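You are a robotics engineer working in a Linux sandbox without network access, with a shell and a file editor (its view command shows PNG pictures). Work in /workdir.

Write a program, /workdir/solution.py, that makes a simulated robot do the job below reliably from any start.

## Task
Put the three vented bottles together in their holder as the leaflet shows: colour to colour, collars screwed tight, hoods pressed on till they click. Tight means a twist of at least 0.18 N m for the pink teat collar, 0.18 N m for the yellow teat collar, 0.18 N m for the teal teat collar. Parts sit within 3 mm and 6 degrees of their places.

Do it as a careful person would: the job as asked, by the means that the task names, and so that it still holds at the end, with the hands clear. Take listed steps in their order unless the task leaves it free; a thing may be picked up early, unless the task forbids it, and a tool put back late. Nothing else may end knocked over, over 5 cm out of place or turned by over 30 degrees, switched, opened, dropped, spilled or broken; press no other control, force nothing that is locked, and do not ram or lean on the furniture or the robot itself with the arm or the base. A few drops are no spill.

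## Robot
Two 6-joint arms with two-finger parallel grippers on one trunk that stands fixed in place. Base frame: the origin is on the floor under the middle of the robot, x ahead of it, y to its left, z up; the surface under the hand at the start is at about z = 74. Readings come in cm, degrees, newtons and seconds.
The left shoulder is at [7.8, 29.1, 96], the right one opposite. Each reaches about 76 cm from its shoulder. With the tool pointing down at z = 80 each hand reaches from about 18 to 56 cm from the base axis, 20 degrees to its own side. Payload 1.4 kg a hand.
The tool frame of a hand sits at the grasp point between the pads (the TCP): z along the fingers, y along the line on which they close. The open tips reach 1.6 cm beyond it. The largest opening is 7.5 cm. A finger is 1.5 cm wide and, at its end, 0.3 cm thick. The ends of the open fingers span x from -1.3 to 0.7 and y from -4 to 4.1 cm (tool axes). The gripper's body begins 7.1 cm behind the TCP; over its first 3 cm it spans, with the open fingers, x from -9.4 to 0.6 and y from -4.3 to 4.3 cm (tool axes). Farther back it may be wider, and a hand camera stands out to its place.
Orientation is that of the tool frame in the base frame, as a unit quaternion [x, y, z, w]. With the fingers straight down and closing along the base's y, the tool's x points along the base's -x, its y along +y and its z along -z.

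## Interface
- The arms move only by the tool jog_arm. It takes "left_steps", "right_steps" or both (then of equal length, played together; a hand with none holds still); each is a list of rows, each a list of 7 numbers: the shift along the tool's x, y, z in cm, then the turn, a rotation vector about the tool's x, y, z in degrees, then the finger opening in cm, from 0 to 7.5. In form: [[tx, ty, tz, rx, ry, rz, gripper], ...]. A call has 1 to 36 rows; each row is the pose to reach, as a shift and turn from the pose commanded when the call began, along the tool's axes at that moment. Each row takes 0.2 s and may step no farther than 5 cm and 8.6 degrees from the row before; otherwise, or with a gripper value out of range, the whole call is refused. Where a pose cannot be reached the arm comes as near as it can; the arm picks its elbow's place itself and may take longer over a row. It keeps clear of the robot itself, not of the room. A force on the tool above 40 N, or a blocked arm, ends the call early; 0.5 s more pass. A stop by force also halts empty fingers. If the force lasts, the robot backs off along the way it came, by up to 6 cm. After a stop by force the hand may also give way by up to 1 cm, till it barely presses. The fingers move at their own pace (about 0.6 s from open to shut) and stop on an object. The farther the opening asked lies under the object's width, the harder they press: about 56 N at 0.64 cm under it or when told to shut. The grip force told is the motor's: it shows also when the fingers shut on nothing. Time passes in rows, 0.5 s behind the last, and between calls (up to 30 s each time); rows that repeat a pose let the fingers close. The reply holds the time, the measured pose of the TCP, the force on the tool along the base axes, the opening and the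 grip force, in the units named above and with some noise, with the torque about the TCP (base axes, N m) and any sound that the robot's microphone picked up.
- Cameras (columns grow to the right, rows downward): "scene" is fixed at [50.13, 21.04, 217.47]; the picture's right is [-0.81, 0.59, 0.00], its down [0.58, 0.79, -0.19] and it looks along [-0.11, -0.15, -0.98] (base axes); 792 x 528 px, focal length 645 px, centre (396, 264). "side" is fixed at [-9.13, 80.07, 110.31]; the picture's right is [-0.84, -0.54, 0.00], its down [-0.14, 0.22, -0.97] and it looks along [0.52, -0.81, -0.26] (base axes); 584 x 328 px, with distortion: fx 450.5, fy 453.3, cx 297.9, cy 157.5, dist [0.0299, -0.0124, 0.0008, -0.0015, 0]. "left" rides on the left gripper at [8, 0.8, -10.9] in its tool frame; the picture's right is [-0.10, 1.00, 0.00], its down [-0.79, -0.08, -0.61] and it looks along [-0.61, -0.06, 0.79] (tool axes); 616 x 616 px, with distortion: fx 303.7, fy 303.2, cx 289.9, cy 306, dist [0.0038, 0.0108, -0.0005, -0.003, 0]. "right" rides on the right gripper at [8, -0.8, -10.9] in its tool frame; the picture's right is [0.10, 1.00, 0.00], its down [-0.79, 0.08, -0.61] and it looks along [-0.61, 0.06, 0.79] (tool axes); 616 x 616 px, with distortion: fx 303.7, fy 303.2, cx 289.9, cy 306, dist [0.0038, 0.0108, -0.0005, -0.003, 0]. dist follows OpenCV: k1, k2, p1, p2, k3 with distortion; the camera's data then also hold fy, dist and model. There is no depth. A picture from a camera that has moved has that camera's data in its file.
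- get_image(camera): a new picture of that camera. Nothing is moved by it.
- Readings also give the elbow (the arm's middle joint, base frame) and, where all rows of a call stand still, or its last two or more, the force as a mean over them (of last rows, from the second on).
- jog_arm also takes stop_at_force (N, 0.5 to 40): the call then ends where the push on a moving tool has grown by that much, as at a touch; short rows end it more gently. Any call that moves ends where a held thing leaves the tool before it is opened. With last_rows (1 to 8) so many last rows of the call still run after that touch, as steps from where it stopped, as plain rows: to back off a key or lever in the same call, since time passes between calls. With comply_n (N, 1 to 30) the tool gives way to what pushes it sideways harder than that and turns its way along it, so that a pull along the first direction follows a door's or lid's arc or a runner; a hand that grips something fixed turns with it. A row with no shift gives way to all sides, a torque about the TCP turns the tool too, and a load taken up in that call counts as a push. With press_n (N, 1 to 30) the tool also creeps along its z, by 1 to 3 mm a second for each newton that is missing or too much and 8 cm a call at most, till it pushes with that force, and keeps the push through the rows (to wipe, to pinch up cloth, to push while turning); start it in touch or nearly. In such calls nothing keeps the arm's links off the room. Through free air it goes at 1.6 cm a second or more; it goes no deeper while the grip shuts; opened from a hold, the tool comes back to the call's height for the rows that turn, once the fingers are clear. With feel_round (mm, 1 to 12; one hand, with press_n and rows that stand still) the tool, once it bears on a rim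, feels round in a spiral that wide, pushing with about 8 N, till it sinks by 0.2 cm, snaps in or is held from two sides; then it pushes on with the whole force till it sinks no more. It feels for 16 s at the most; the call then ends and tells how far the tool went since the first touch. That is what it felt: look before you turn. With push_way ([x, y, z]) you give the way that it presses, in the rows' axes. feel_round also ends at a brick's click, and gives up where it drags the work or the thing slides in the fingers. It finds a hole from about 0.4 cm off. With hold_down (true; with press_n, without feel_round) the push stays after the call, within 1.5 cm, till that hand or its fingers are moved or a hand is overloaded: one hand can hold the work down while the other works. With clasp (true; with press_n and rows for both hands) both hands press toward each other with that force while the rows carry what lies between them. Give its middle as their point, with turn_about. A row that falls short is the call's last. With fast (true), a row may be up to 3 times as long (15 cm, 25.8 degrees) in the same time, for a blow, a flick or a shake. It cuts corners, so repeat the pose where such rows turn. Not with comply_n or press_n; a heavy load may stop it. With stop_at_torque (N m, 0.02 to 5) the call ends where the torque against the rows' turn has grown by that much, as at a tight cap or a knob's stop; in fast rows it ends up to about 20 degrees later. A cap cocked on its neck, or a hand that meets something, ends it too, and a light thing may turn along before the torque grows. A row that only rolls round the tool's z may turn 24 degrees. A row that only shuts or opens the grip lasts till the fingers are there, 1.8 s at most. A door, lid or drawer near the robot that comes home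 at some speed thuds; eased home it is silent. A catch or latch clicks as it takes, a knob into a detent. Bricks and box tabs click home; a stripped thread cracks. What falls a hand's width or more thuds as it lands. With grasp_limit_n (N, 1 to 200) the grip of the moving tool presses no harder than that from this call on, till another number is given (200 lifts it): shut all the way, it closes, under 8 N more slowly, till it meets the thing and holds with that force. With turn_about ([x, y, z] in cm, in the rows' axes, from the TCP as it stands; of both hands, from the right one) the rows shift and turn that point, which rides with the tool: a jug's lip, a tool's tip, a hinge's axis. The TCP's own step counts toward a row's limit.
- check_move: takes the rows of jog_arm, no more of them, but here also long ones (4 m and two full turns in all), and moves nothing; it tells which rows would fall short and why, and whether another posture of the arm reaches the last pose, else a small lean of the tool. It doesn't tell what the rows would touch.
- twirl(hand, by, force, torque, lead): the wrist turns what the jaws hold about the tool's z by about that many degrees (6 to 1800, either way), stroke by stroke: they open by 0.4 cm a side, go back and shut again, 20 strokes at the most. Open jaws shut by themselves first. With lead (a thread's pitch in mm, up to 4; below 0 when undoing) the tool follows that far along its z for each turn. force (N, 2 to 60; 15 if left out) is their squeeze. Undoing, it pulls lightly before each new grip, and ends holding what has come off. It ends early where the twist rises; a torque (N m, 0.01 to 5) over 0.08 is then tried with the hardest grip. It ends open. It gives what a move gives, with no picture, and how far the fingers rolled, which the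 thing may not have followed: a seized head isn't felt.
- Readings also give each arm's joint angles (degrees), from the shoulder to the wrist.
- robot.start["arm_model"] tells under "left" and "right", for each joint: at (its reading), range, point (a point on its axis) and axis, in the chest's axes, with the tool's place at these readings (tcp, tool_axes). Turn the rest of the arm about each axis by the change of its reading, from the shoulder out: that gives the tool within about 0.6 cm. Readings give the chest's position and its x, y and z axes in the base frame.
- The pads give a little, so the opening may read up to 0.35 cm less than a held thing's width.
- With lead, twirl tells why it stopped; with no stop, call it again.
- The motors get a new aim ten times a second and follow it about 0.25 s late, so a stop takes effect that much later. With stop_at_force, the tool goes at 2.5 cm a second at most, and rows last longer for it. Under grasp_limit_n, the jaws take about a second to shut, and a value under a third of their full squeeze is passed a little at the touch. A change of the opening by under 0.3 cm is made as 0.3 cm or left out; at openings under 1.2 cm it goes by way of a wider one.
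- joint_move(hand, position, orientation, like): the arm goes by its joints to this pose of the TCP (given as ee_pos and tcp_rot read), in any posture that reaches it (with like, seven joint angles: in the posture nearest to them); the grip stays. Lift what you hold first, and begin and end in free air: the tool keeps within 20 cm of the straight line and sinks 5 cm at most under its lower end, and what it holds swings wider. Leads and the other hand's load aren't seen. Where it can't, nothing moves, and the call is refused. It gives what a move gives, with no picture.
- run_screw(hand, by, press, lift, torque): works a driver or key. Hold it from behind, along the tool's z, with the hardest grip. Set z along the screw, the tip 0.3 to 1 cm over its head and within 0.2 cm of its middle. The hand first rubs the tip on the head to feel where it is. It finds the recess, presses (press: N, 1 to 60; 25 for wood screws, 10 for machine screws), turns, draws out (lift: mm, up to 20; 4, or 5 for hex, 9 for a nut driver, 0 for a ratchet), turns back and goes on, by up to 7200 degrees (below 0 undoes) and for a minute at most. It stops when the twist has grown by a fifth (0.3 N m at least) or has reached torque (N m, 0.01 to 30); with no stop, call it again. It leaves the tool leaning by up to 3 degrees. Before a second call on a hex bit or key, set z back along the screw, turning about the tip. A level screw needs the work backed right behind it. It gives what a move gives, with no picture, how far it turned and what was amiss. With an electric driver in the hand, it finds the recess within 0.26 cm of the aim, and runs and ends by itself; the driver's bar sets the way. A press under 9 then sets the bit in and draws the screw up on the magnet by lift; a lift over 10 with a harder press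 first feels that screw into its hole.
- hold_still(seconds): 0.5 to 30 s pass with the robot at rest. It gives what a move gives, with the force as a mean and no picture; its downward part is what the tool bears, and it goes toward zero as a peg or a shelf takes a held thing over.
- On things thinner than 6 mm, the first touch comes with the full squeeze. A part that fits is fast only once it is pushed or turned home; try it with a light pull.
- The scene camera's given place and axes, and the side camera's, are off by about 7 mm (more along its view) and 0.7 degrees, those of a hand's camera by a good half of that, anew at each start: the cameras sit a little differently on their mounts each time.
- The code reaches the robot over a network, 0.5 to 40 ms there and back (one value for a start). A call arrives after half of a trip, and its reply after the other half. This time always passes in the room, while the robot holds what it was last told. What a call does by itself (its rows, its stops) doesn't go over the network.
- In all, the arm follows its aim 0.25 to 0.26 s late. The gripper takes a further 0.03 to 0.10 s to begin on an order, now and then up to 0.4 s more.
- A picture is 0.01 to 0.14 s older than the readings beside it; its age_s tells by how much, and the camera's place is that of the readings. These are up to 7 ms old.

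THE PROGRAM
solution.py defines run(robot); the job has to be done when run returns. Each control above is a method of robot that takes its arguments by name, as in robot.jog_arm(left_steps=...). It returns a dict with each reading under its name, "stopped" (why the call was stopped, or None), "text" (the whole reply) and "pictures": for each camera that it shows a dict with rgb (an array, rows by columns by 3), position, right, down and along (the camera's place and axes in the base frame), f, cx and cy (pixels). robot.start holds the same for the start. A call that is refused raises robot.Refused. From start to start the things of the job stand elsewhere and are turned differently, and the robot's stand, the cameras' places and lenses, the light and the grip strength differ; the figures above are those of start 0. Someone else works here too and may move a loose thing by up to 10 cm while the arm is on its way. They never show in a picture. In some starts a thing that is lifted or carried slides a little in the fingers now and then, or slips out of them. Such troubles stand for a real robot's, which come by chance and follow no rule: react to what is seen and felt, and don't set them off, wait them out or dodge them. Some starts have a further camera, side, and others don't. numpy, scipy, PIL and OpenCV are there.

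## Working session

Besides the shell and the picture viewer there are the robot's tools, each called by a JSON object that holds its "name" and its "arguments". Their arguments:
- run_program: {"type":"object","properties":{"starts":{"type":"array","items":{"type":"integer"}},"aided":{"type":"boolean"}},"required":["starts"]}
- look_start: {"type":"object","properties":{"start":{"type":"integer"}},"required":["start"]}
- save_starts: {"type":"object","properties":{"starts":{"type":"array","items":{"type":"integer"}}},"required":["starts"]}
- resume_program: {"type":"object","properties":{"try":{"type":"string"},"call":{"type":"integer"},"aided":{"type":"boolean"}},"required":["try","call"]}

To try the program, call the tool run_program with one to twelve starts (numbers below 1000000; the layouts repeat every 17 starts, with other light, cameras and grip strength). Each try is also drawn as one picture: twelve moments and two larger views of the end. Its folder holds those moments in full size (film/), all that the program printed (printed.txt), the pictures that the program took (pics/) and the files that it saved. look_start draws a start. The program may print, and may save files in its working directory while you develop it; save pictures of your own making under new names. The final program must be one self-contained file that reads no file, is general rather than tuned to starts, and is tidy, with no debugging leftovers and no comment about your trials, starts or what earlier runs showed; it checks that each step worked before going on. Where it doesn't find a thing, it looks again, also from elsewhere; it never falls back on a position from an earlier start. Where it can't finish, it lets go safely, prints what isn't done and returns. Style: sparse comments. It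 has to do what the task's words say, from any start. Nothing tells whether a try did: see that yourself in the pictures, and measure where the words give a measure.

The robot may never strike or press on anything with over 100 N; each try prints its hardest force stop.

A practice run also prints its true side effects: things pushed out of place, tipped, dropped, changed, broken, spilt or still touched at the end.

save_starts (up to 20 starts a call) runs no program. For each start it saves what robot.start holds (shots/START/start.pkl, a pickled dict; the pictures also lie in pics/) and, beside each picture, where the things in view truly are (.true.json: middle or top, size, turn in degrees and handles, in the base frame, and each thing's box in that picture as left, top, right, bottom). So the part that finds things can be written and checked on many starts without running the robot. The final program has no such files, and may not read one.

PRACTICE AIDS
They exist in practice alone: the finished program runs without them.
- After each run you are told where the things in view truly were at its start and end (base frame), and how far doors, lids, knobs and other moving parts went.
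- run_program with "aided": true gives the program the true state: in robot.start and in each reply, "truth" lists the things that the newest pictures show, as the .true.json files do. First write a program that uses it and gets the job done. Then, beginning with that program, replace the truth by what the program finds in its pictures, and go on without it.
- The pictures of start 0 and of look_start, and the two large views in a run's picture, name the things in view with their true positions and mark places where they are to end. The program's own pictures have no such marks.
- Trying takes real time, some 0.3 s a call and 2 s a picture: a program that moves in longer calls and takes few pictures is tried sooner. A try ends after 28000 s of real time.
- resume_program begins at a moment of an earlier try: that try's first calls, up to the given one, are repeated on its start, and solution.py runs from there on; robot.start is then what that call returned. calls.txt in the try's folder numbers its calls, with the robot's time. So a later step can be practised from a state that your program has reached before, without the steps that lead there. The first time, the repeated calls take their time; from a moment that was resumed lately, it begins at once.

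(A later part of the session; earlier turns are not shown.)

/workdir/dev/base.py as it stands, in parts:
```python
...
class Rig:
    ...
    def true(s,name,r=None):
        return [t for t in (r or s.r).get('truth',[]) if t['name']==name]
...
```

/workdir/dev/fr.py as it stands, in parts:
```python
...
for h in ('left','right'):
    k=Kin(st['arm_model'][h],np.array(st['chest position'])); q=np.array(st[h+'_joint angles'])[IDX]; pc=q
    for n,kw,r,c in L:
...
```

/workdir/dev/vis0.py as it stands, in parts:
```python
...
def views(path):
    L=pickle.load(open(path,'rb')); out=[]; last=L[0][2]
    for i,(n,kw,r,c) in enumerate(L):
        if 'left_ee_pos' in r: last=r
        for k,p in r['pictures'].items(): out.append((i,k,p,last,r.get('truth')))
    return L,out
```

View /workdir/view/a.png

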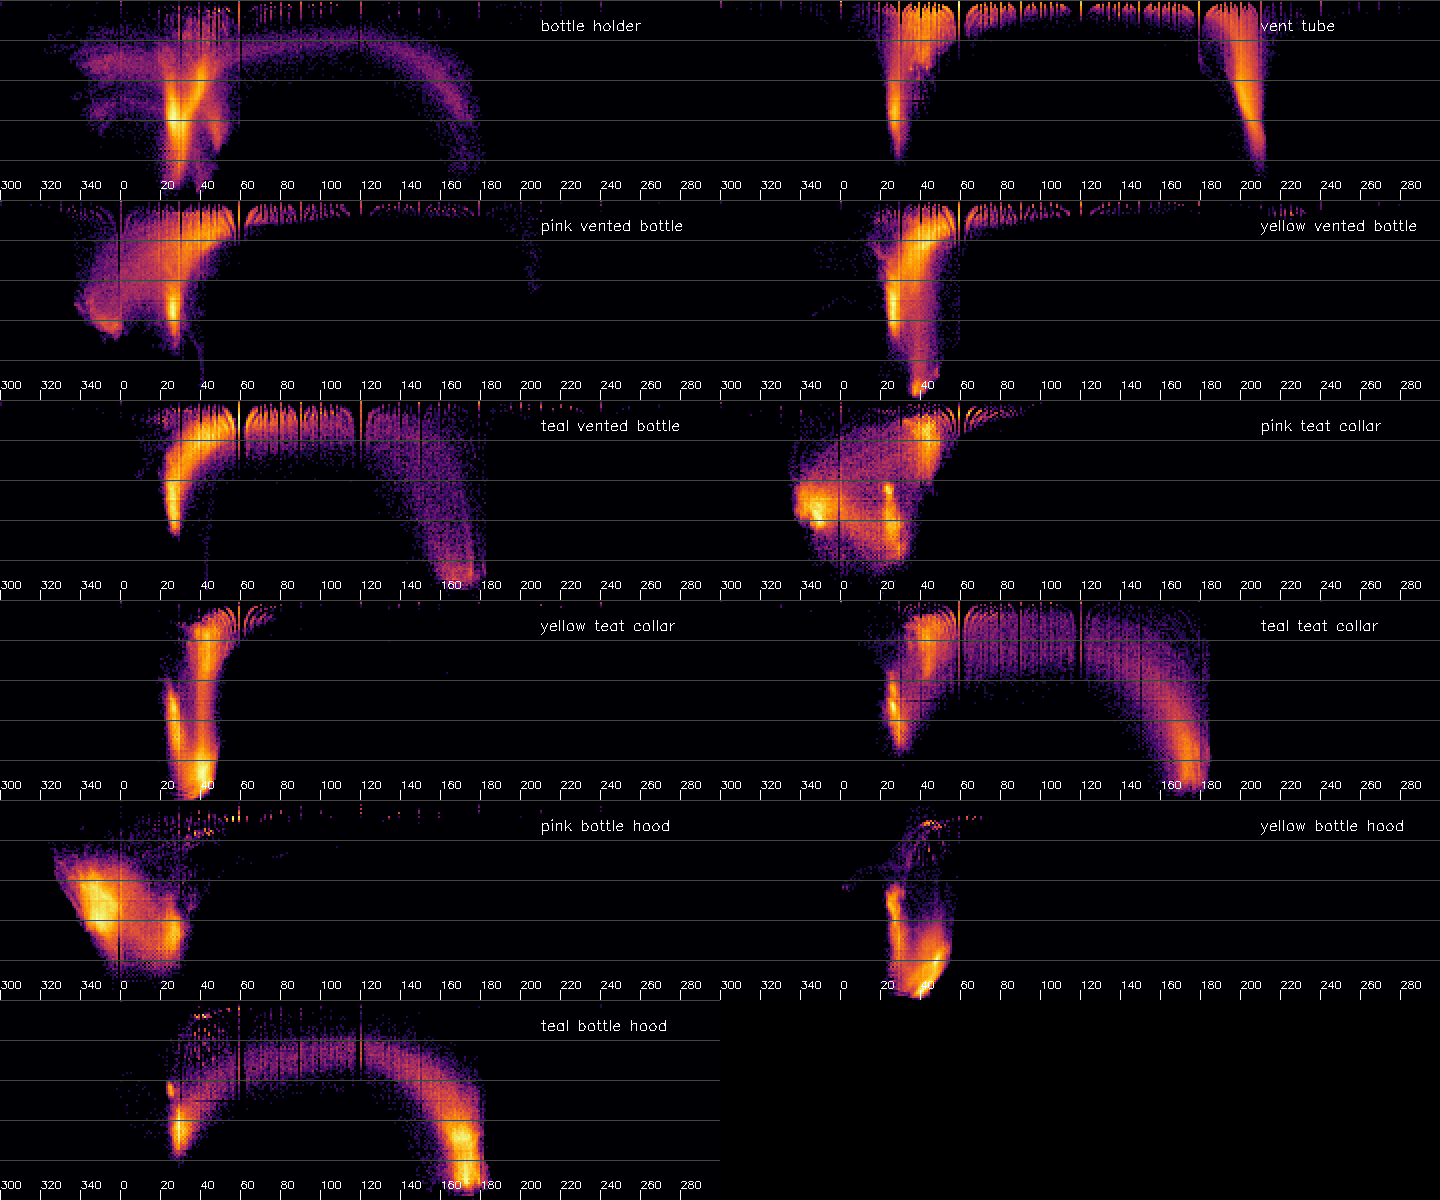

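```bash
cd /workdir/dev; cat > p1_geom.py <<'E'
"""Assembles three vented baby bottles in their holder: bottles, vent tubes, collars, hoods."""
import cv2
import numpy as np
from scipy.ndimage import gaussian_filter1d, maximum_filter
from scipy.optimize import least_squares
from scipy.spatial.transform import Rotation

TABLE = 74.0
COLOURS = ("pink", "yellow", "teal")
UP = np.array([0.0, 0.0, 1.0])
OPEN = 7.5


class Trouble(Exception):
    """A step did not work out."""


def rot(vector):
    return cv2.Rodrigues(np.radians(np.asarray(vector, float)))[0]


def rotvec(matrix):
    return Rotation.from_matrix(matrix).as_rotvec(degrees=True)


def unit(vector):
    return vector / np.linalg.norm(vector, axis=-1, keepdims=True)


def wrap(angle):
    return (angle + 180.0) % 360.0 - 180.0


def bearing(vector):
    return float(np.degrees(np.arctan2(vector[1], vector[0])))


def attitude(heading, lean):
    """Tool pointing down with level jaws, its tip leaning towards the heading."""
    return rot([0, 0, heading]) @ rot([0, -lean, 0]) @ np.diag([-1.0, 1.0, -1.0])


def heading_of(axes):
    return bearing(axes[:, 1]) - 90.0


def upright(axis):
    """The smallest turn that takes the vertical to this axis."""
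    normal = np.cross(UP, axis)
    size = np.linalg.norm(normal)
    return rot(normal / max(size, 1e-9) * np.degrees(np.arctan2(size, axis[2])))


def tilt_of(axis):
    return float(np.degrees(np.arccos(np.clip(axis[2], -1, 1))))

E
cat > p2_view.py <<'E'

# ---------------------------------------------------------------- pictures

def ramp(value, low, high):
    return np.clip((value - low) / (high - low), 0, 1)


class View:
    """One picture, with its colour maps and the pose of its camera."""

    def __init__(self, picture):
        self.rgb = cv2.GaussianBlur(picture["rgb"].astype(np.float32), (0, 0), 0.6)
        self.size = np.array(self.rgb.shape[1::-1])
        self.position = np.array(picture["position"], float)
        axes = np.array([picture["right"], picture["down"], picture["along"]], float).T
        self.axes = Rotation.from_matrix(axes).as_matrix()
        self.focal = np.array([picture["f"], picture.get("fy", picture["f"])], float)
        self.centre = np.array([picture["cx"], picture["cy"]], float)
        self.dist = np.array(picture.get("dist", [0] * 5), float)
        self.hidden = np.zeros(self.rgb.shape[:2], np.float32)
        hsv = cv2.cvtColor(cv2.GaussianBlur(self.rgb, (0, 0), 0.7) / 255, cv2.COLOR_RGB2HSV)
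        hue, sat, val = hsv[..., 0], hsv[..., 1], hsv[..., 2]
        red = wrap(hue)
        lit = ramp(val, 0.06, 0.12)
        yellowness = (np.minimum(red, 50) - 30) / 10 + (sat - 0.6) / 0.2
        self.maps = {
            "pink": ramp(red, -50, -40) * ramp(red, 14, 6) * ramp(sat, 0.16, 0.28) * lit,
            "yellow": ramp(yellowness, 1.0, 1.6) * ramp(red, 30, 34) * ramp(red, 70, 60) * lit,
            "teal": ramp(hue, 110, 140) * ramp(hue, 192, 186) * ramp(sat, 0.2, 0.35) * lit,
            "blue": ramp(hue, 184, 192) * ramp(hue, 235, 225) * ramp(sat, 0.2, 0.35) * lit,
            "pale": ramp(sat, 0.45, 0.33) * ramp(val, 0.2, 0.3),
            "wood": ramp(red, 12, 18) * ramp(red, 46, 42) * ramp(sat, 0.25, 0.35),
        }

    def project(self, points, position=None, axes=None):
        local = (points - (self.position if position is None else position)) @ (self.axes if axes is None else axes)
        depth = np.maximum(local[..., 2], 0.5)
        x, y = np.clip(local[..., 0] / depth, -3, 3), np.clip(local[..., 1] / depth, -3, 3)
        r, (k1, k2, p1, p2, k3) = x * x + y * y, self.dist
        gain = 1 + r * (k1 + r * (k2 + r * k3))
        bent = np.stack([x * gain + 2 * p1 * x * y + p2 * (r + 2 * x * x),
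                         y * gain + p1 * (r + 2 * y * y) + 2 * p2 * x * y], -1)
        return bent * self.focal + self.centre

    def sample(self, image, pixels):
        grid = pixels.reshape(-1, pixels.shape[-2], 2).astype(np.float32)
        values = cv2.remap(image, grid, None, cv2.INTER_LINEAR, borderMode=cv2.BORDER_REPLICATE)
        return values.reshape(pixels.shape[:-1] + image.shape[2:])

    def visible(self, pixels):
        inside = ((pixels > 3) & (pixels < self.size - 4)).all(-1)
        return inside & (self.sample(self.hidden, pixels) < 0.01)

    def edges(self, pixels, normals, colour, reach):
        """Offset along each outward normal to where the colour ends, and the strength of that edge."""
        steps = np.arange(-reach - 2.5, reach + 2.51, 0.25)
        line = pixels[:, None] + steps[None, :, None] * normals[:, None]
        slope = np.linalg.norm(gaussian_filter1d(self.sample(self.rgb, line), 2.5, axis=1, order=1), axis=2) * 4
        score = slope[:, 10:-10]
        if colour:
            share = self.sample(self.maps[colour], line)
            score = score * np.clip(share[:, :-20] - share[:, 20:], 0, 1) ** 0.5
        steps = steps[10:-10]
        best = (score * np.exp(-0.5 * (steps / reach) ** 2)).argmax(1)
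        rows = np.arange(len(best))
        for _ in range(4):
            near = np.clip(best[:, None] + [0, -1, 1], 0, len(steps) - 1)
            best = near[rows, slope[rows[:, None], near + 10].argmax(1)]
        before, peak, after = (slope[rows, best + 10 + k] for k in (-1, 0, 1))
        fine = np.clip(0.5 * (before - after) / np.minimum(before - 2 * peak + after, -1e-6), -0.5, 0.5)
        strength = np.where((best > 0) & (best < len(steps) - 1), score[rows, best], 0)
        return steps[best] + 0.25 * fine, strength


def circle(radius, height, angles):
    return np.stack([radius * np.cos(angles), radius * np.sin(angles), np.full(len(angles), height)], -1)


def fit_outline(view, outline, place, start, spread, reaches):
    """Fits the pose parameters of a model to the edges in a picture.

    outline(x) lists (points, tangents, outward directions, colour) in the model's frame, and
    place(x, points) gives their pixels. Returns the parameters, their covariance, the share of
    the visible outline that lies on edges, and the share that is visible.
    """
    x, spread = np.array(start, float), np.array(spread, float)
    information, matched, shown = np.diag(spread ** -2), 0.0, 0.0
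    for reach in reaches:
        points, targets, normals, found, seen = [], [], [], [], []
        for where, tangent, outward, colour in outline(x):
            pixels = place(x, where)
            along = place(x, where + 0.01 * tangent) - pixels
            normal = unit(along[:, ::-1] * [1, -1] + 1e-12)
            normal *= np.where(((place(x, where + 0.01 * outward) - pixels) * normal).sum(1) < 0, -1, 1)[:, None]
            offset, strength = view.edges(pixels, normal, colour, reach)
            target = pixels + offset[:, None] * normal
            clear = view.visible(pixels) & view.visible(target)
            points.append(where)
            targets.append(target)
            normals.append(normal)
            seen.append(clear)
            found.append(clear & (strength > 3) & (colour is not None or reach < 5))
        points, targets, normals, found, seen = map(np.concatenate, (points, targets, normals, found, seen))
        if found.sum() < 10:
            return x, np.diag(spread ** 2), 0.0, seen.mean()
        points, targets, normals = points[found], targets[found], normals[found]

        def misfit(trial):
            return ((place(trial, points) - targets) * normals).sum(1)

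        slopes = np.stack([(misfit(x + 1e-3 * step) - misfit(x)) / 1e-3 for step in np.eye(len(x))], 1)
        for _ in range(6):
            miss = misfit(x)
            weight = 1 / (1 + (miss / max(0.5, reach / 4)) ** 2) / max(1.0, reach / 3) ** 2
            information = slopes.T @ (slopes * weight[:, None]) + np.diag(spread ** -2)
            x = x - np.linalg.solve(information, slopes.T @ (weight * miss) + (x - start) / spread ** 2)
        matched, shown = (np.abs(misfit(x)) < 1.2).sum() / seen.sum(), seen.mean()
    return x, np.linalg.inv(information), matched, shown

E
cat > p3_holder.py <<'E'

# ---------------------------------------------------------------- the holder

HOLDER_TOP = TABLE + 3.7
HOLE_AT = dict(zip(COLOURS, (-8.0, 0.0, 8.0)))
RING = (2.82, 3.43)


def holder_outline():
    angles = np.radians(np.arange(0, 360, 6))
    radial, tangent = circle(1, 0, angles), circle(1, 0, angles + np.pi / 2)
    outline = [(circle(radius, 0, angles) + [at, 0, 0], tangent, side * radial, colour)
               for colour, at in HOLE_AT.items() for radius, side in zip(RING, (-1, 1))]
    for half, along, across, count in ((11.5, [1, 0, 0], [0, 4.0, 0], 30), (3.5, [0, 1, 0], [12.0, 0, 0], 12)):
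        run = np.linspace(-half, half, count)[:, None] * along
        for side in (-1, 1):
            out = np.tile(side * np.array(across), (count, 1))
            outline.append((run + out, np.tile(along, (count, 1)), out, None))
    return outline


HOLDER_OUTLINE = holder_outline()


def on_holder(holder, points):
    """Base coordinates of points given from the middle of the holder's top; holder is (x, y, yaw)."""
    return np.asarray(points, float) @ rot([0, 0, holder[2]]).T + [holder[0], holder[1], HOLDER_TOP]


def fit_holder(view, guess, reaches=(10, 6, 3, 2)):
    holder, _, matched, shown = fit_outline(view, lambda x: HOLDER_OUTLINE, lambda x, p: view.project(on_holder(x, p)),
                                            guess, [3, 3, 15], reaches)
    return holder, matched * min(1, shown / 0.5)


def find_holder(view):
    """Looks for the three coloured rings in a row, anywhere on the table."""
    cell = 0.25
    xs, ys = np.arange(15, 75, cell), np.arange(-40, 40, cell)
    grid = np.stack([*np.meshgrid(xs, ys, indexing="ij"), np.full((len(xs), len(ys)), HOLDER_TOP)], -1)
    pixels = view.project(grid)
    radius = np.hypot(*np.mgrid[-18:19, -18:19]) * cell
    ring, beside = np.abs(radius - 3.1) < 0.35, (np.abs(radius - 4.1) < 0.3) | (np.abs(radius - 2.0) < 0.3)
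    kernel = (ring / ring.sum() - beside / beside.sum()).astype(np.float32)
    rings = {c: cv2.dilate(cv2.filter2D(view.sample(view.maps[c], pixels), -1, kernel), np.ones((3, 3)))
             for c in COLOURS}
    trials = []
    for yaw in range(-180, 180, 2):
        total = 0
        for colour, at in HOLE_AT.items():
            shift = np.round(-at / cell * rot([0, 0, yaw])[:2, 0]).astype(int)
            total = total + np.sqrt(np.maximum(np.roll(rings[colour], shift, (0, 1)), 0))
        i, j = np.unravel_index(total.argmax(), total.shape)
        trials.append((total[i, j], xs[i], ys[j], yaw))
    holder, quality = fit_holder(view, max(trials)[1:], (4, 3, 2))
    return holder if quality > 0.45 else None


def camera_from_holder(view, holder, slack):
    """The camera's true pose from the holder's outline; slack is how far off its aim may be, in degrees."""
    angles = np.radians(np.arange(0, 360, 12))
    rings = {c: on_holder(holder, circle(3.12, 0, angles) + [at, 0, 0]) for c, at in HOLE_AT.items()}
    soft = {c: cv2.GaussianBlur(view.maps[c], (0, 0), 1.5) - cv2.GaussianBlur(view.maps[c], (0, 0), 8) for c in COLOURS}
    aims = [[a, b, 0] for a in np.arange(-slack, slack + 0.1, 0.6) for b in np.arange(-slack, slack + 0.1, 0.6)]
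    scores = [sum(view.sample(soft[c], view.project(rings[c], axes=view.axes @ rot(aim))).sum() for c in COLOURS)
              for aim in aims]
    aimed = view.axes @ rot(aims[int(np.argmax(scores))])
    middle = on_holder(holder, [0, 0, 0])

    def pose(x):
        return middle + rot(x[3:]) @ (view.position - middle) + x[:3], rot(x[3:]) @ aimed

    x, cover, matched, shown = fit_outline(view, lambda x: HOLDER_OUTLINE,
                                           lambda x, p: view.project(on_holder(holder, p), *pose(x)),
                                           np.zeros(6), [3, 3, 3, 8, 8, 8], (14, 10, 7, 4, 3, 2, 2))
    return (*pose(x), cover) if matched > 0.6 and shown > 0.55 else None

E
cat > p4_arm.py <<'E'

# ---------------------------------------------------------------- the arms

JOINTS = [0, 1, 3, 4, 5, 6]
PIVOT = np.array([40.0, 0.0, 80.0])
# Joint zeros, shift and turn of the arm's foot, sag of the three lifting joints, camera mount.
ERROR_SPREAD = np.array([2, 2.5, 2.5, 5, 3, 3] + [2.5, 2.5, 1.5, 1.5, 1.5, 2.5] + [0.6] * 3 + [0.06] * 3 + [0.15] * 3)
JOINT_FRICTION = np.array([0.15, 0.8, 0.55, 0.4, 0.35, 0.35])
FINGER_BACK = np.array([[0.6, 0.32], [0, 0.42], [-0.6, 0.52], [-1.2, 0.61], [-2, 0.9], [-5, 2.11]])


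def finger_outline(width):
    """Outer front edge and inner rear edge of each finger, in the tool frame."""
    outline = []
    for side in (-1, 1):
        def outer(z):
            return np.stack([0.62 - 0.016 * z, side * (width / 2 + np.interp(-z, -FINGER_BACK[:, 0], FINGER_BACK[:, 1])), z], 1)

        def inner(z):
            return np.stack([np.interp(-z, [-0.3, 0.5, 3.5], [-1.41, -2.18, -4.71]), side * (width / 2 - 0.056 - 0.05 * z), z], 1)

        for edge, z, out in ((outer, np.linspace(0.5, -4.9, 28), side), (inner, np.linspace(0.2, -3.4, 20), -side)):
            outline.append((edge(z), edge(z - 0.05) - edge(z + 0.05), np.tile([0, out, 0], (len(z), 1)), "finger"))
    return outline


class Arm:
    """Kinematics of one arm, as its motors tell them and as they truly are."""

    def __init__(self, name, start):
        model, chest = start["arm_model"][name], np.array(start["chest position"])
        self.name = name
        self.side = 1 if name == "left" else -1
        self.zero = np.array(model["at"], float)[JOINTS]
        self.limits = np.array(model["range"], float)[JOINTS]
        self.points = np.array(model["point"], float)[JOINTS] + chest
        self.directions = unit(np.array(model["axis"], float)[JOINTS])
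        self.tip = np.array(model["tcp"]) + chest
        self.tip_axes = Rotation.from_matrix(np.array(model["tool_axes"]).T).as_matrix()
        self.error = np.zeros(len(ERROR_SPREAD))
        self.width = OPEN
        self.update(start)
        self.aim = self.joints.copy()
        view = View(start["pictures"][name])
        position, axes = self.chain(self.joints)[:2]
        self.mount = axes.T @ (view.position - position), axes.T @ view.axes
        self.given_mount = self.mount

    def update(self, reply):
        self.read = (np.array(reply[self.name + "_ee_pos"], float),
                     Rotation.from_quat(reply[self.name + "_tcp_rot"]).as_matrix())
        angles = np.array(reply[self.name + "_joint angles"], float)[JOINTS]
        position, _, points, directions = self.chain(angles)
        slopes = np.radians(np.cross(directions, position - points).T)
        self.joints = angles + slopes.T @ np.linalg.solve(slopes @ slopes.T + 0.04 * np.eye(3), self.read[0] - position)
        self.opening = float(reply[self.name + "_width"])
        self.squeeze = float(reply[self.name + "_grasp_force"])
        self.force = np.array(reply[self.name + "_ft_force"], float)
        self.torque = np.array(reply[self.name + "_wrist_torque"], float)

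    def chain(self, joints):
        axes, shift, points, directions = np.eye(3), np.zeros(3), [], []
        for point, direction, angle in zip(self.points, self.directions, joints - self.zero):
            points.append(axes @ point + shift)
            directions.append(axes @ direction)
            axes = axes @ rot(direction * angle)
            shift = points[-1] - axes @ point
        return axes @ self.tip + shift, axes @ self.tip_axes, np.array(points), np.array(directions)

    def true_chain(self, joints, error=None):
        error = self.error if error is None else error
        upper, fore, hand = np.radians(np.cumsum(joints[1:4]))
        loads = np.array([np.sin(upper) + np.sin(fore), np.sin(fore), np.sin(hand)])
        position, axes, points, directions = self.chain(joints + error[:6] + np.r_[0, error[12:15] * loads, 0, 0])
        turn = rot(error[9:12])
        shift = PIVOT - turn @ PIVOT + error[6:9]
        return turn @ position + shift, turn @ axes, points @ turn.T + shift, directions @ turn.T

    def tool(self, joints=None, error=None):
        return self.true_chain(self.joints if joints is None else joints, error)[:2]

    def camera(self, joints=None, error=None):
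        error = self.error if error is None else error
        position, axes = self.tool(joints, error)
        return position + axes @ (self.mount[0] + error[15:18]), axes @ rot(error[18:21]) @ self.mount[1]

    def azimuth(self, position):
        return bearing(position - self.points[0])

    def solve(self, position, axes, guess=None, margin=3.0):
        """Joint readings at which the tool truly has this pose, or None."""
        if guess is None:
            azimuth = self.azimuth(position)
            guess = [-self.side * azimuth, 25, 90, 45, 90, self.side * wrap(heading_of(axes) - azimuth)]
        joints = np.array(guess, float)
        for _ in range(30):
            at, facing, points, directions = self.true_chain(joints)
            miss = np.r_[position - at, 20 * cv2.Rodrigues(axes @ facing.T)[0].ravel()]
            if np.abs(miss).max() < 0.003:
                free = min((joints - self.limits[:, 0]).min(), (self.limits[:, 1] - joints).min())
                return joints if free > margin and joints[2] > 25 else None
            slopes = np.vstack([np.cross(directions, at - points).T, 20 * directions.T])
            step = np.degrees(np.linalg.solve(slopes.T @ slopes + 0.3 * np.eye(6), slopes.T @ miss))
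            joints += step * min(1, 25 / np.abs(step).max())
            joints[2] = max(joints[2], 15)
        return None

    def fit_mount(self, views):
        """Finds how the camera sits on the hand from the open fingers in its pictures."""
        blend = View({"rgb": np.mean([view.rgb for view in views], 0), "position": self.given_mount[0],
                      **dict(zip(("right", "down", "along"), self.given_mount[1].T)),
                      "f": views[0].focal[0], "fy": views[0].focal[1], "dist": views[0].dist,
                      "cx": views[0].centre[0], "cy": views[0].centre[1]})
        level = np.log(cv2.GaussianBlur(2.5 * blend.rgb.max(2) - 1.5 * blend.rgb.min(2), (0, 0), 0.7) + 20)
        blend.maps["finger"] = -level
        outline = finger_outline(OPEN)
        points, outward = (np.concatenate([part[k] for part in outline]) for k in (0, 2))
        rise = cv2.Sobel(cv2.GaussianBlur(level, (0, 0), 2), -1, 1, 0)
        shifts = np.stack(np.meshgrid(*[np.arange(-1.3, 1.31, 0.13)] * 3), -1).reshape(-1, 3)
        scores = (blend.sample(rise, blend.project(points[None] - shifts[:, None])) * outward[:, 1]).sum(1)

        def pose(x):
            return blend.position + x[:3], rot(x[3:]) @ blend.axes

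        x, _, matched, _ = fit_outline(blend, lambda x: outline, lambda x, p: blend.project(p, *pose(x)),
                                       np.r_[shifts[scores.argmax()], 0, 0, 0], [0.5] * 3 + [0.25] * 3, (5, 3, 2, 2))
        if matched < 0.5:
            raise Trouble(f"the {self.name} camera does not show its fingers clearly")
        self.mount = pose(x)

    def fit_error(self, sights, middle):
        """Fits the arm's errors to camera poses measured on the holder; returns each sight's misfit."""
        play = np.diag([0.06] * 3 + [0.12] * 3) ** 2
        scales = [np.linalg.inv(np.linalg.cholesky(4 * cover + play)) for *_, cover in sights]

        def misfit(scaled):
            rows = []
            for (joints, position, axes, _), scale in zip(sights, scales):
                at, facing = self.camera(joints, scaled * ERROR_SPREAD)
                turn = axes @ facing.T
                rows.append(scale @ np.r_[position - middle - turn @ (at - middle), rotvec(turn)])
            return np.r_[np.ravel(rows), scaled]

        result = least_squares(misfit, self.error / ERROR_SPREAD, max_nfev=8)
        self.error = result.x * ERROR_SPREAD
        return np.linalg.norm(result.fun[:-len(ERROR_SPREAD)].reshape(-1, 6), axis=1)

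E
cat > t1.py <<'E'
import pickle,json,time
np.set_printoptions(precision=2, suppress=True, linewidth=200)
for s in range(37):
    d=pickle.load(open(f'../shots/{s}/start.pkl','rb')); t=[t for t in json.load(open(f'../shots/{s}/pics/000_scene.true.json'))['things'] if t['name']=='bottle holder'][0]
    v=View(d['pictures']['scene']); h=find_holder(v); o=[]
    for n in ('left','right'):
        a=Arm(n,d)
        try: a.fit_mount([View(d['pictures'][n])]); o.append(a.mount[0]-a.given_mount[0])
        except Trouble: o.append(None)
    print(s,None if h is None else (h-[*t['centre'][:2],t['yaw']],round(fit_holder(v,h,(2,))[1],2)),*o)
L=pickle.load(open('../runs/004_start0/log.pkl','rb')); st=L[0][2]; H=np.array([43.8,3.2,-118])
for n in ('left','right'):
    a=Arm(n,st); vs=[]
    for nm,kw,r,c in L[:76]:
        if 'left_ee_pos' in r: a.update(r)
        if n in r['pictures']: vs.append((View(r['pictures'][n]),a.joints.copy()))
    a.fit_mount([v for v,q in vs]); print(a.mount[0]-a.given_mount[0],rotvec(a.mount[1]@a.given_mount[1].T)); S=[]
    for v,q in vs:
        v.position,v.axes=a.camera(q); v.hidden[270:]=1
        f=camera_from_holder(v,H,9 if not S else 3)
        if f: S.append((q,*f)); t=time.time(); m=a.fit_error(S,on_holder(H,[0,0,0])); print(n,f[0]-v.position,rotvec(f[1]@v.axes.T),np.sqrt(np.diag(f[2])),round(time.time()-t,1))
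    print(m,a.error)
E
cat p1_geom.py p2_view.py p3_holder.py p4_arm.py t1.py > _t.py; time python3 _t.py
```

```text
0 (array([-0.62,  0.04, -0.93]), np.float64(0.75)) [-0.43 -0.12  0.81] [-0.09  0.    0.48]
1 (array([-0.71, -0.45, -0.35]), np.float64(0.71)) [-0.17  0.06  0.5 ] [-0.41  0.05  0.81]
2 (array([ 0.71, -1.49, -0.54]), np.float64(0.51)) [ 0.27  0.21 -0.3 ] [ 0.5   0.21 -0.73]
3 (array([-1.29, -1.11, -0.5 ]), np.float64(0.64)) [-0.42 -0.14  0.5 ] [-0.71 -0.15  0.39]
4 (array([-0.64, -1.21, -0.21]), np.float64(0.68)) [-0.39  0.08  0.52] [0.05 0.23 0.03]
5 None [ 0.05 -0.   -0.07] [-0.24  0.32  0.45]
6 (array([ 0.13, -0.21, -0.1 ]), np.float64(0.5)) [ 0.86  0.18 -0.63] [-0.69  0.11  1.05]
7 (array([ 0.83, -0.68, -0.03]), np.float64(0.56)) [0.24 0.12 0.15] [ 0.08 -0.01 -0.13]
8 (array([-1.12, -0.73,  0.34]), np.float64(0.54)) [-0.62  0.01  0.36] [-0.47  0.01  0.49]
9 (array([-0.25,  0.24, -0.02]), np.float64(0.59)) [-0.06 -0.3  -0.17] [0.01 0.16 0.06]
10 (array([-1.16, -0.54,  1.17]), np.float64(0.62)) [-0.15  0.09  0.02] [-0.37  0.62 -0.12]
11 (array([-0.69, -1.15,  0.28]), np.float64(0.64)) [-0.19  0.14  0.24] [-0.32  0.09  0.21]
12 (array([-0.59,  0.08, -0.44]), np.float64(0.59)) [ 0.19 -0.31  0.05] [-0.17 -0.08 -0.05]
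13 None [-0.5  -0.22  0.06] [-0.01 -0.06 -0.45]
14 None [ 0.28  0.07 -0.86] [-0.59 -0.61  0.52]
15 (array([ 0.61, -0.67,  1.17]), np.float64(0.61)) [0.05 0.09 0.14] [-0.4  -0.33  0.54]
16 (array([-0.59,  0.37, -0.38]), np.float64(0.46)) [-0.53  0.14  0.49] [ 0.16  0.14 -0.82]
17 None [ 0.02  0.05 -0.25] [-0.12  0.11  0.21]
18 (array([-0.12, -1.35,  0.7 ]), np.float64(0.67)) [ 0.09 -0.37  0.01] [ 0.15 -0.02 -0.03]
19 (array([ 0.2 , -0.54, -0.46]), np.float64(0.52)) [-0.13  0.12  0.47] [ 0.68 -0.35 -0.51]
20 (array([-0.8 , -1.29, -0.64]), np.float64(0.49)) [ 0.57 -0.2  -0.16] [ 0.11  0.24 -0.46]
21 (array([ 1.14,  0.63, -0.41]), np.float64(0.56)) [ 0.04 -0.26  0.24] [-0.36 -0.27 -0.05]
22 (array([-0.16, -0.58, -0.13]), np.float64(0.7)) [-0.02  0.15  0.19] [ 0.01 -0.22  0.05]
23 (array([ 1.38, -0.97, -0.6 ]), np.float64(0.68)) [-0.03  0.39  0.51] [ 0.44  0.18 -0.85]
24 None [-0.4   0.26 -0.07] [ 0.01 -0.21  0.17]
25 None [ 0.16  0.19 -0.36] [-0.07  0.41  0.14]
26 (array([0.89, 0.8 , 0.06]), np.float64(0.64)) [ 0.62  0.16 -0.67] [ 0.01 -0.11 -0.69]
27 (array([-0.69,  1.  ,  0.49]), np.float64(0.72)) [ 0.55 -0.41  0.24] [0.54 0.18 0.  ]
28 (array([-0.19, -1.6 , -0.07]), np.float64(0.77)) [ 0.12  0.03 -0.39] [-0.66 -0.08  0.29]
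29 None [ 0.52  0.09 -0.22] [-0.12 -0.15  0.38]
30 (array([-0.14,  0.53,  0.08]), np.float64(0.48)) [ 0.6   0.15 -0.4 ] [0.12 0.03 0.15]
31 (array([ 1.3 , -1.08, -0.2 ]), np.float64(0.58)) [ 0.11  0.06 -0.44] [-0.34  0.11 -0.15]
32 (array([-0.76,  0.74,  0.3 ]), np.float64(0.7)) [ 0.29 -0.1  -0.21] [-0.02  0.47  0.32]
33 None [ 0.34 -0.27  0.49] [ 0.33 -0.33 -0.3 ]
34 (array([0.72, 0.55, 0.46]), np.float64(0.6)) [ 0.1  -0.43 -0.11] [-0.37  0.09  0.21]
35 (array([ 0.5 , -0.86, -0.31]), np.float64(0.61)) [0.12 0.07 0.21] [-0.61  0.52  0.46]
36 (array([-1.56, -0.82,  0.  ]), np.float64(0.71)) [ 0.18  0.22 -0.35] [-0.1  -0.08 -0.34]
[-0.42 -0.14  0.85] [ 0.01 -0.08 -0.  ]
left [0.23 0.35 0.1 ] [ 3.63  0.54 -1.01] [0.02 0.01 0.03 0.21 0.21 0.11] 0.0
left [-0.01 -0.08  0.07] [0.22 0.13 0.01] [0.01 0.01 0.02 0.13 0.16 0.06] 0.0
left [-0.04 -0.26  0.06] [ 0.09 -0.02 -0.26] [0.01 0.01 0.01 0.09 0.14 0.06] 0.1
left [ 0.05 -0.04  0.06] [-0.    0.03 -0.16] [0.01 0.01 0.01 0.12 0.12 0.08] 0.1
left [ 0.03 -0.03 -0.13] [0.12 0.24 0.11] [0.01 0.01 0.02 0.11 0.17 0.09] 0.1
left [ 0.01 -0.03 -0.03] [ 0.07 -0.25 -0.07] [0.01 0.01 0.02 0.14 0.14 0.07] 0.1
left [-0.03  0.15  0.06] [-0.4  -0.62  0.09] [0.01 0.01 0.02 0.36 0.41 0.09] 0.1
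left [ 0.17 -0.19  0.05] [-0.01  0.24  0.16] [0.01 0.01 0.03 0.23 0.28 0.1 ] 0.1
left [ 0.05  0.02 -0.05] [ 0.   -0.17 -0.04] [0.01 0.01 0.01 0.08 0.11 0.09] 0.2
left [-0.03 -0.07  0.04] [-0.08 -0.03 -0.17] [0.02 0.01 0.03 0.21 0.2  0.11] 0.2
left [ 0.2   0.11 -0.12] [-0.55  0.14 -0.34] [0.05 0.08 0.12 0.35 0.54 0.26] 0.2
[2.26 1.96 2.22 1.75 1.81 1.33 2.47 1.04 1.01 1.73 1.35] [ 0.32  0.53  1.23  1.77  2.22 -0.9   1.11 -0.59  0.74 -0.23 -1.46 -0.76  0.26 -0.49  0.68  0.07  0.   -0.04 -0.08  0.05  0.  ]
[-0.1  -0.    0.51] [-0.12  0.15  0.05]
right [-1.23  0.46 -0.82] [ 1.76 -6.53 -1.56] [0.05 0.08 0.07 0.24 0.43 0.1 ] 0.0
right [-1.53 -0.38  0.17] [0.18 0.09 0.4 ] [0.02 0.04 0.01 0.07 0.11 0.08] 0.0
right [-0.15 -0.15 -0.09] [-0.14 -0.19 -0.18] [0.01 0.02 0.02 0.13 0.23 0.05] 0.1
right [-0.23 -0.18 -0.07] [ 0.03 -0.03 -0.08] [0.01 0.01 0.02 0.12 0.2  0.09] 0.1
right [-0.03  0.09  0.07] [0.41 0.31 0.08] [0.01 0.01 0.01 0.08 0.15 0.07] 0.1
right [-0.03  0.06 -0.04] [-0.06 -0.04  0.09] [0.01 0.02 0.03 0.18 0.24 0.07] 0.1
right [-0.19  0.17  0.03] [-0.19 -0.2   0.4 ] [0.01 0.01 0.02 0.13 0.23 0.06] 0.1
right [ 0.13  0.23 -0.14] [-0.03 -0.08  0.08] [0.04 0.07 0.06 0.23 0.41 0.12] 0.1
[1.32 0.82 2.11 3.   1.33 1.37 2.47 1.7 ] [ 0.21  0.75  0.61 -7.68 -0.62  1.37 -2.54 -0.58  1.23 -0.01 -1.06 -0.6   0.29 -0.02  0.6   0.12 -0.   -0.03  0.09  0.11 -0.  ]
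real	0m25.275s
user	0m23.194s
sys	0m2.113s
```

```bash
cd /workdir/dev; df -h /workdir | tail -1; cat > p5_rig.py <<'E'

# ---------------------------------------------------------------- moving and looking

class Rig:
    def __init__(self, robot):
        self.robot = robot
        self.left, self.right = Arm("left", robot.start), Arm("right", robot.start)
        self.arms = (self.left, self.right)
        self.holder = None
        self.heard = ""

    def call(self, tool, **arguments):
        reply = getattr(self.robot, tool)(**arguments)
        for arm in self.arms:
            arm.update(reply)
        self.heard += reply["text"]
        return reply

    def rows(self, arm, aims):
        origin, facing = arm.chain(arm.aim)[:2]
        poses = [arm.chain(aim)[:2] for aim in aims]
        return [[*map(float, facing.T @ (at - origin)), *map(float, rotvec(facing.T @ axes)), float(arm.width)]
                for at, axes in poses]

    def play(self, arm, aims, **options):
        """Sends joint aims as rows; returns why the arm stopped short, or None."""
        dense, last = [], arm.aim
        for aim in aims:
            (p0, r0), (p1, r1) = arm.chain(last)[:2], arm.chain(aim)[:2]
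            count = int(max(np.linalg.norm(p1 - p0) / 4.5, np.linalg.norm(rotvec(r0.T @ r1)) / 8)) + 1
            dense += [last + (aim - last) * k / count for k in range(1, count + 1)]
            last = aim
        for first in range(0, len(dense), 36):
            chunk = dense[first:first + 36]
            reply = self.call("jog_arm", **{arm.name + "_steps": self.rows(arm, chunk)}, **options)
            short = "out of reach" in reply["text"]
            arm.aim = arm.joints.copy() if reply["stopped"] or short else chunk[-1]
            if reply["stopped"] or short:
                return reply["stopped"] or "out of reach"
        return None

    def route(self, arm, start, position, axes, step=3.5, turn=6.5):
        """Joint angles along a way that swings round the shoulder from these joint angles to a pose."""
        goal = arm.solve(position, axes, margin=0.5)
        if goal is None:
            raise Trouble(f"the {arm.name} hand cannot reach {np.round(position)}")
        ends, tilts = [], []
        for at, facing in (arm.tool(start), (position, axes)):
            azimuth = arm.azimuth(at)
            heading = azimuth + wrap(heading_of(facing) - azimuth)
            ends.append(np.array([azimuth, np.linalg.norm((at - arm.points[0])[:2]), at[2], heading]))
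            tilts.append(rot([0, 0, -heading]) @ facing)
        change, tilt = ends[1] - ends[0], rotvec(tilts[1] @ tilts[0].T)
        length = np.linalg.norm([np.radians(change[0]) * max(ends[0][1], ends[1][1]), *change[1:3]])
        count = int(1.25 * max(length / step, np.hypot(change[3], np.linalg.norm(tilt)) / turn)) + 1
        path, joints = [], start
        for k in range(1, count):
            share = k / count - 0.25 * np.sin(2 * np.pi * k / count) / (2 * np.pi)
            azimuth, radius, height, heading = ends[0] + share * change
            at = np.r_[arm.points[0][:2] + radius * rot([0, 0, azimuth])[:2, 0], height]
            found = arm.solve(at, rot([0, 0, heading]) @ rot(share * tilt) @ tilts[0], joints, margin=0.5)
            joints = joints + (goal - joints) / (count - k + 1) if found is None else found
            path.append(joints)
        return path + [goal]

    def move(self, arm, position, axes, step=3.5, turn=6.5, **options):
        path = self.route(arm, arm.aim, np.asarray(position, float), axes, step, turn)
        return self.play(arm, path + path[-1:], **options)

    def grip(self, arm, width, force=None):
        arm.width = width
        self.play(arm, [arm.aim] * 2, **({} if force is None else {"grasp_limit_n": force}))

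    def look(self, arm):
        view = View(self.robot.get_image(camera=arm.name)["pictures"][arm.name])
        view.position, view.axes = arm.camera()
        own = View.__new__(View)
        own.__dict__.update(view.__dict__)
        own.position, own.axes = arm.mount
        for side in (-1, 1):
            inner, half = side * (arm.opening / 2 - 0.1), arm.opening / 2
            corners = [[0.65, inner, 1.7], [-0.7, inner, 1.7], [0.65, side * (half + 0.35), 1.7], [-1.5, inner, 0.3],
                       [-7, inner, -6.3], [0.75, inner, -7], [0.75, side * (half + 2.45), -7]]
            pixels = own.project(np.array(corners))
            cv2.fillConvexPoly(view.hidden, cv2.convexHull(np.round(pixels).astype(np.int32)), 1)
            for z0, z1, y0, y1 in ((-5.6, -1.2, 2.45, 0.65), (-7, -5.6, 2.45, 2.45)):
                patch = [[0.7, inner, z0], [0.7, inner, z1], [0.7, side * (half + y1), z1], [0.7, side * (half + y0), z0]]
                cv2.fillConvexPoly(view.hidden, np.round(own.project(np.array(patch))).astype(np.int32), 1)
        body = own.project(np.array([[0.8, -6.5, -6.6], [0.8, 6.5, -6.6], [0.8, 6.5, -11], [0.8, -6.5, -11]]))
        cv2.fillConvexPoly(view.hidden, np.round(body).astype(np.int32), 1)
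        view.hidden = cv2.dilate(view.hidden, np.ones((5, 5)))
        return view

    def overview(self):
        return View(self.robot.get_image(camera="scene")["pictures"]["scene"])

    def viewpoint(self, arm, target, height, offset, lean, angle):
        """A tool pose at this height from which the camera sees the target at this angle beyond the tool's z."""
        heading = arm.azimuth(target) + offset
        axes = attitude(heading, lean)
        lens = axes @ arm.mount[0]
        back = (height + lens[2] - target[2]) * np.tan(np.radians(lean + angle))
        position = np.r_[target[:2] - back * rot([0, 0, heading])[:2, 0] - lens[:2], height]
        return position, axes

    def park(self, arm):
        self.move(arm, [28, arm.side * 40, 100], attitude(arm.side * 20, 5))

    def calibrate(self, arm):
        """Learns the arm's errors from views of the holder in varied postures."""
        middle = on_holder(self.holder, [0, 0, 0])
        shots = []
        for height, offset, lean, angle in ((97, 0, 12, 22), (93, 0, 30, 10), (92, 45, 22, 15), (92, 75, 8, 18),
                                            (90, 0, 12, 20), (92, -75, 8, 18), (92, -45, 22, 15), (90, 0, 42, 12),
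                                            (96, 0, 22, 22)):
            for extra in (0, 6, 12):
                position, axes = self.viewpoint(arm, middle, height, offset, lean + extra, angle)
                if arm.solve(position, axes, margin=7) is not None:
                    self.move(arm, position, axes)
                    shots.append((self.look(arm), arm.joints))
                    break
        arm.fit_mount([view for view, _ in shots])
        sights = []
        for view, joints in shots + shots:
            view.position, view.axes = arm.camera(joints)
            seen = camera_from_holder(view, self.holder, 3 if sights else 11)
            if seen:
                sights = [sight for sight in sights if sight[0] is not joints] + [(joints, *seen)]
                misfits = arm.fit_error(sights, middle)
        arm.sights = sights
        note(arm.name, 'calibration', len(shots), misfits, arm.error, arm.mount[0] - arm.given_mount[0])

E
cat > dbg.py <<'E'

import pickle, time, traceback
np.set_printoptions(precision=2, suppress=True, linewidth=220)
LOG = []
def note(*a):
    print(f'[{len(LOG)}]', *[round(float(v),2) if isinstance(v,(float,np.floating)) else v for v in a])
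class Spy:
    def __init__(s, robot):
        s.robot = robot; s.start = robot.start; s.Refused = robot.Refused; s.last = robot.start; s.rig=None
    def __getattr__(s, name):
        def f(**kw):
            r = getattr(s.robot, name)(**kw)
            if 'truth' in r: s.last = r
            lite = {k: v for k, v in r.items() if k != 'pictures'}
            lite['pictures'] = {c: {k: v for k, v in p.items() if k != 'rgb'} for c, p in r['pictures'].items()}
            st = None if s.rig is None else {a.name: dict(aim=a.aim.copy(), joints=a.joints.copy(), error=a.error.copy(), mount=a.mount, opening=a.opening) for a in s.rig.arms}
            LOG.append((name, kw, lite, st))
            ex = [l for l in r['text'].split('\n') if not l.startswith(('left_','right_','chest','time','left joints','right joints','taken','every row'))]
            if ex and name != 'check_move': note(name, *ex)
            return r
        return f
    def true(s, name):
        return [t for t in s.last.get('truth', []) if name in t['name']]
def dump(spy):
    pickle.dump(dict(start={k: v for k, v in spy.start.items()}, log=LOG, holder=spy.rig.holder), open('log.pkl', 'wb'))
def show(arm, tag=''):
    p, R = arm.tool()
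    note(tag, arm.name, 'p', p, 'qerr', arm.joints - arm.aim, 'F', arm.force, 'T', arm.torque, 'w', arm.opening, arm.squeeze)
def run(robot):
    spy = Spy(robot); rig = Rig(spy); spy.rig = rig
    try: experiment(rig, spy)
    except Exception: print(traceback.format_exc())
    finally: dump(spy)
E
cat > e3.py <<'E'
def experiment(g, spy):
    T={t['name']:np.array(t['centre']) for t in spy.start['truth']}
    t=spy.true('holder')[0]; g.holder=np.array([*t['centre'][:2],t['yaw']])
    for a in g.arms: g.park(a)
    v=g.overview(); note(find_holder(v))
    for a in g.arms:
        g.calibrate(a); g.park(a)
    L,R=g.left,g.right
    def shots(a,c,specs):
        for h,off,lean,ang in specs:
            p,ax=g.viewpoint(a,c,h,off,lean,ang)
            if a.solve(p,ax) is None: note('no',c,h,off,lean); continue
            g.move(a,p,ax); g.look(a)
    g.move(R,[35,-25,92],attitude(0,10))
    shots(R,T['pink bottle hood'],[(84,0,10,25),(82,0,30,25),(81,0,50,20),(82,-40,45,20)])
    g.move(R,[35,-25,90],attitude(0,10))
    shots(R,T['yellow teat collar'],[(84,0,0,15),(82,0,25,25),(82,-20,35,25),(82,-70,45,25)])
    g.move(R,[35,-25,95],attitude(0,10)); g.park(R)
    shots(L,T['pink vented bottle'],[(92,0,0,15),(89,0,10,25),(88,0,25,25),(88,-60,30,20),(88,-60,50,10)])
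    g.move(L,[40,30,95],attitude(0,10))
    shots(L,np.array([47.6,35,83]),[(90,0,10,20),(88,0,30,20),(88,0,45,20),(88,-30,55,15)])
    g.move(L,[40,30,95],attitude(0,10))
    g.move(L,[44,3,88],attitude(-35,25)); base=L.aim.copy()
    for d in [0,.2,.4,.6,.8,1,1.2,1.4,1.6,2,1.8,1.6,1.4,1.2,1,.8,.6,.4,.2,0,-.4,-.8,-.6,-.4,0,.4,.8,.8,.8]:
        g.play(L,[base+d*np.array([.5,1,-1,.7,.7,.7])]*2); note(d,L.joints-base,L.joints-L.aim,L.force)
    for amp in (1,-1,1):
        A=np.array([.3,1.6,-1.2,.9,.8,.8])*amp
        g.play(L,[base+A*s for s in (1,1,-.8,-.8,.6,.6,-.4,-.4,.2,.2,-.1,0,0)]); note('dither',L.joints-base)
E
cat > mk.sh <<'E'
#!/bin/sh
cd /workdir/dev; cat p[0-9]_*.py dbg.py $1 > ../solution.py; python3 -m py_compile ../solution.py; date
E
chmod +x mk.sh; ./mk.sh e3.py
```

```text
/dev/vda        252G  1.8G   80G   3% /
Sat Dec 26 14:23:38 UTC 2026
```

{"name": "run_program", "arguments": {"starts": [0], "aided": true}}

```text
start 0: the program ran to its end; ended at 146 s after 110 calls; force stops 0; side effects: none; picture: runs/006_start0/film.png
truly, at the start (base frame, cm): bottle holder middle [43.8, 3.2, 75.8], turned -118.0 degrees; pink vented bottle middle [38.4, 27.5, 79.2], turned -104.0 degrees; vent tube middle [47.6, 40.5, 80.2], turned -91.0 degrees; yellow vented bottle middle [26.8, 21.9, 79.2], turned -70.0 degrees; vent tube middle [47.6, 35.0, 80.2], turned -91.0 degrees; teal vented bottle middle [25.9, 36.5, 79.2], turned -63.0 degrees; vent tube middle [47.5, 29.5, 80.2], turned -91.0 degrees; pink teat collar middle [22.6, -25.9, 76.6], turned -4.0 degrees; pink bottle hood middle [42.6, -14.4, 76.3], turned -16.0 degrees; yellow teat collar middle [31.8, -15.1, 76.6], turned 30.0 degrees; yellow bottle hood middle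 [50.1, -35.3, 76.3], turned -37.0 degrees; teal teat collar middle [31.9, -26.9, 76.6], turned -22.0 degrees; teal bottle hood middle [52.9, -21.4, 76.3], turned 18.0 degrees; drying stand middle [47.6, 35.0, 78.8], turned -91.0 degrees; leaflet middle [68.9, 6.5, 87.3], turned -86.0 degrees
truly, at the end (base frame, cm): bottle holder middle [43.8, 3.2, 75.8], turned -118.0 degrees; pink vented bottle middle [38.4, 27.5, 79.2], turned -104.0 degrees; vent tube middle [47.6, 40.5, 80.2], turned -91.0 degrees; yellow vented bottle middle [26.8, 21.9, 79.2], turned -70.0 degrees; vent tube middle [47.6, 35.0, 80.2], turned -91.0 degrees; teal vented bottle middle [25.9, 36.5, 79.2], turned -63.0 degrees; vent tube middle [47.5, 29.5, 80.2], turned -91.0 degrees; pink teat collar middle [22.6, -25.9, 76.6], turned -4.0 degrees; pink bottle hood middle [42.6, -14.4, 76.3], turned -16.0 degrees; yellow teat collar middle [31.8, -15.1, 76.6], turned 30.0 degrees; yellow bottle hood middle [50.1, -35.3, 76.3], turned -37.0 degrees; teal teat collar middle [31.9, -26.9, 76.6], turned -22.0 degrees; teal bottle hood middle [52.9, -21.4, 76.3], turned 18.0 degrees; leaflet middle [68.9, 6.5, 87.3], turned -86.0 degrees; drying stand middle [47.6, 35.0, 78.8], turned -91.0 degrees
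52 -0.22] [-5.8  4.6 -1.5]
[85] 1.2 [ 0.28  0.2  -0.11  0.65  0.2   0.57] [-0.32 -1.    1.09 -0.19 -0.64 -0.27] [-2.2  3.3 -0.2]
[86] 1.4 [ 0.3   0.27 -0.14  0.64  0.2   0.58] [-0.4  -1.13  1.26 -0.34 -0.78 -0.4 ] [-1.9  3.4 -0.4]
[87] 1.6 [ 0.49  0.97 -1.18  1.08  0.6   0.77] [-0.31 -0.63  0.42 -0.04 -0.52 -0.35] [-3.7  3.1 -0.7]
[88] 2 [ 0.65  0.99 -1.18  1.07  0.68  0.88] [-0.35 -1.01  0.82 -0.33 -0.72 -0.52] [-1.7  1.7 -0.6]
[89] 1.8 [ 0.62  0.99 -1.19  1.07  0.69  0.88] [-0.28 -0.81  0.61 -0.19 -0.57 -0.38] [-2.3  2.4  0.7]
[90] 1.6 [ 0.63  0.99 -1.2   1.07  0.68  0.88] [-0.17 -0.61  0.4  -0.05 -0.44 -0.24] [-2.9  1.5 -0.5]
[91] 1.4 [ 0.63  0.99 -1.2   1.07  0.68  0.88] [-0.07 -0.41  0.2   0.09 -0.3  -0.1 ] [-3.6  3.5 -0.2]
[92] 1.2 [ 0.49  0.99 -1.21  0.95  0.6   0.88] [-0.11 -0.21 -0.01  0.11 -0.24  0.04] [ 1.  -0.5  0.9]
[93] 1 [ 0.49  0.98 -1.21  0.95  0.6   0.88] [-0.01 -0.02 -0.21  0.25 -0.1   0.18] [ 1.3 -0.9  0.6]
[94] 0.8 [ 0.43  0.98 -1.21  0.96  0.59  0.78] [ 0.03  0.18 -0.41  0.4   0.03  0.22] [ 0.6 -0.3  0.5]
[95] 0.6 [ 0.4   0.97 -0.53  0.34  0.6   0.58] [ 0.1   0.37  0.07 -0.08  0.18  0.16] [ 2.5 -2.4  0.9]
[96] 0.4 [ 0.33  0.96 -0.53  0.35  0.59  0.58] [ 0.13  0.56 -0.13  0.07  0.31  0.3 ] [ 2.4 -1.7 -0.2]
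[97] 0.2 [ 0.32  0.92 -0.49  0.35  0.59  0.58] [ 0.22  0.72 -0.29  0.21  0.45  0.44] [ 2.  -2.5 -0.2]
[98] 0 [ 0.28  0.9  -0.49  0.36  0.5   0.47] [ 0.28  0.9  -0.49  0.36  0.5   0.47] [ 1.7 -1.5 -0.5]
[99] -0.4 [-0.01  0.56  0.09 -0.04  0.1   0.18] [ 0.19  0.96 -0.31  0.24  0.38  0.46] [ 2.8 -2.9  0.1]
[100] -0.8 [-0.06  0.2   0.41 -0.04  0.08 -0.02] [ 0.34  1.   -0.39  0.52  0.64  0.54] [ 1.9 -2.6 -0.7]
[101] -0.6 [-0.07  0.2   0.4  -0.04  0.08 -0.02] [ 0.23  0.8  -0.2   0.38  0.5   0.4 ] [ 2.3 -2.2  0.4]
[102] -0.4 [-0.03  0.19  0.41 -0.03  0.11 -0.03] [0.17 0.59 0.01 0.25 0.39 0.25] [ 2.9 -2.2  0.7]
[103] 0 [ 0.    0.22  0.44 -0.11  0.1  -0.02] [ 0.    0.22  0.44 -0.11  0.1  -0.02] [ 0.7 -0.7 -0.8]
[104] 0.4 [ 0.13  0.21  0.45 -0.1   0.09 -0.02] [-0.07 -0.19  0.85 -0.38 -0.19 -0.3 ] [0. 0. 0.]
[105] 0.8 [0.22 0.21 0.3  0.15 0.19 0.38] [-0.18 -0.59  1.1  -0.41 -0.37 -0.18] [-2.6  2.5  0.5]
[106] 0.8 [0.22 0.22 0.29 0.14 0.19 0.38] [-0.18 -0.58  1.09 -0.42 -0.37 -0.18] [-2.2  1.4 -0.6]
[107] 0.8 [0.22 0.21 0.29 0.14 0.19 0.38] [-0.18 -0.59  1.09 -0.42 -0.37 -0.18] [-2.1  1.9 -0.7]
[108] dither [ 0.03  0.35  0.28 -0.04 -0.22  0.08]
[109] dither [-0.04  0.17 -0.07  0.3  -0.23 -0.02]
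[110] dither [ 0.04  0.27 -0.1   0.07  0.18  0.08]
```

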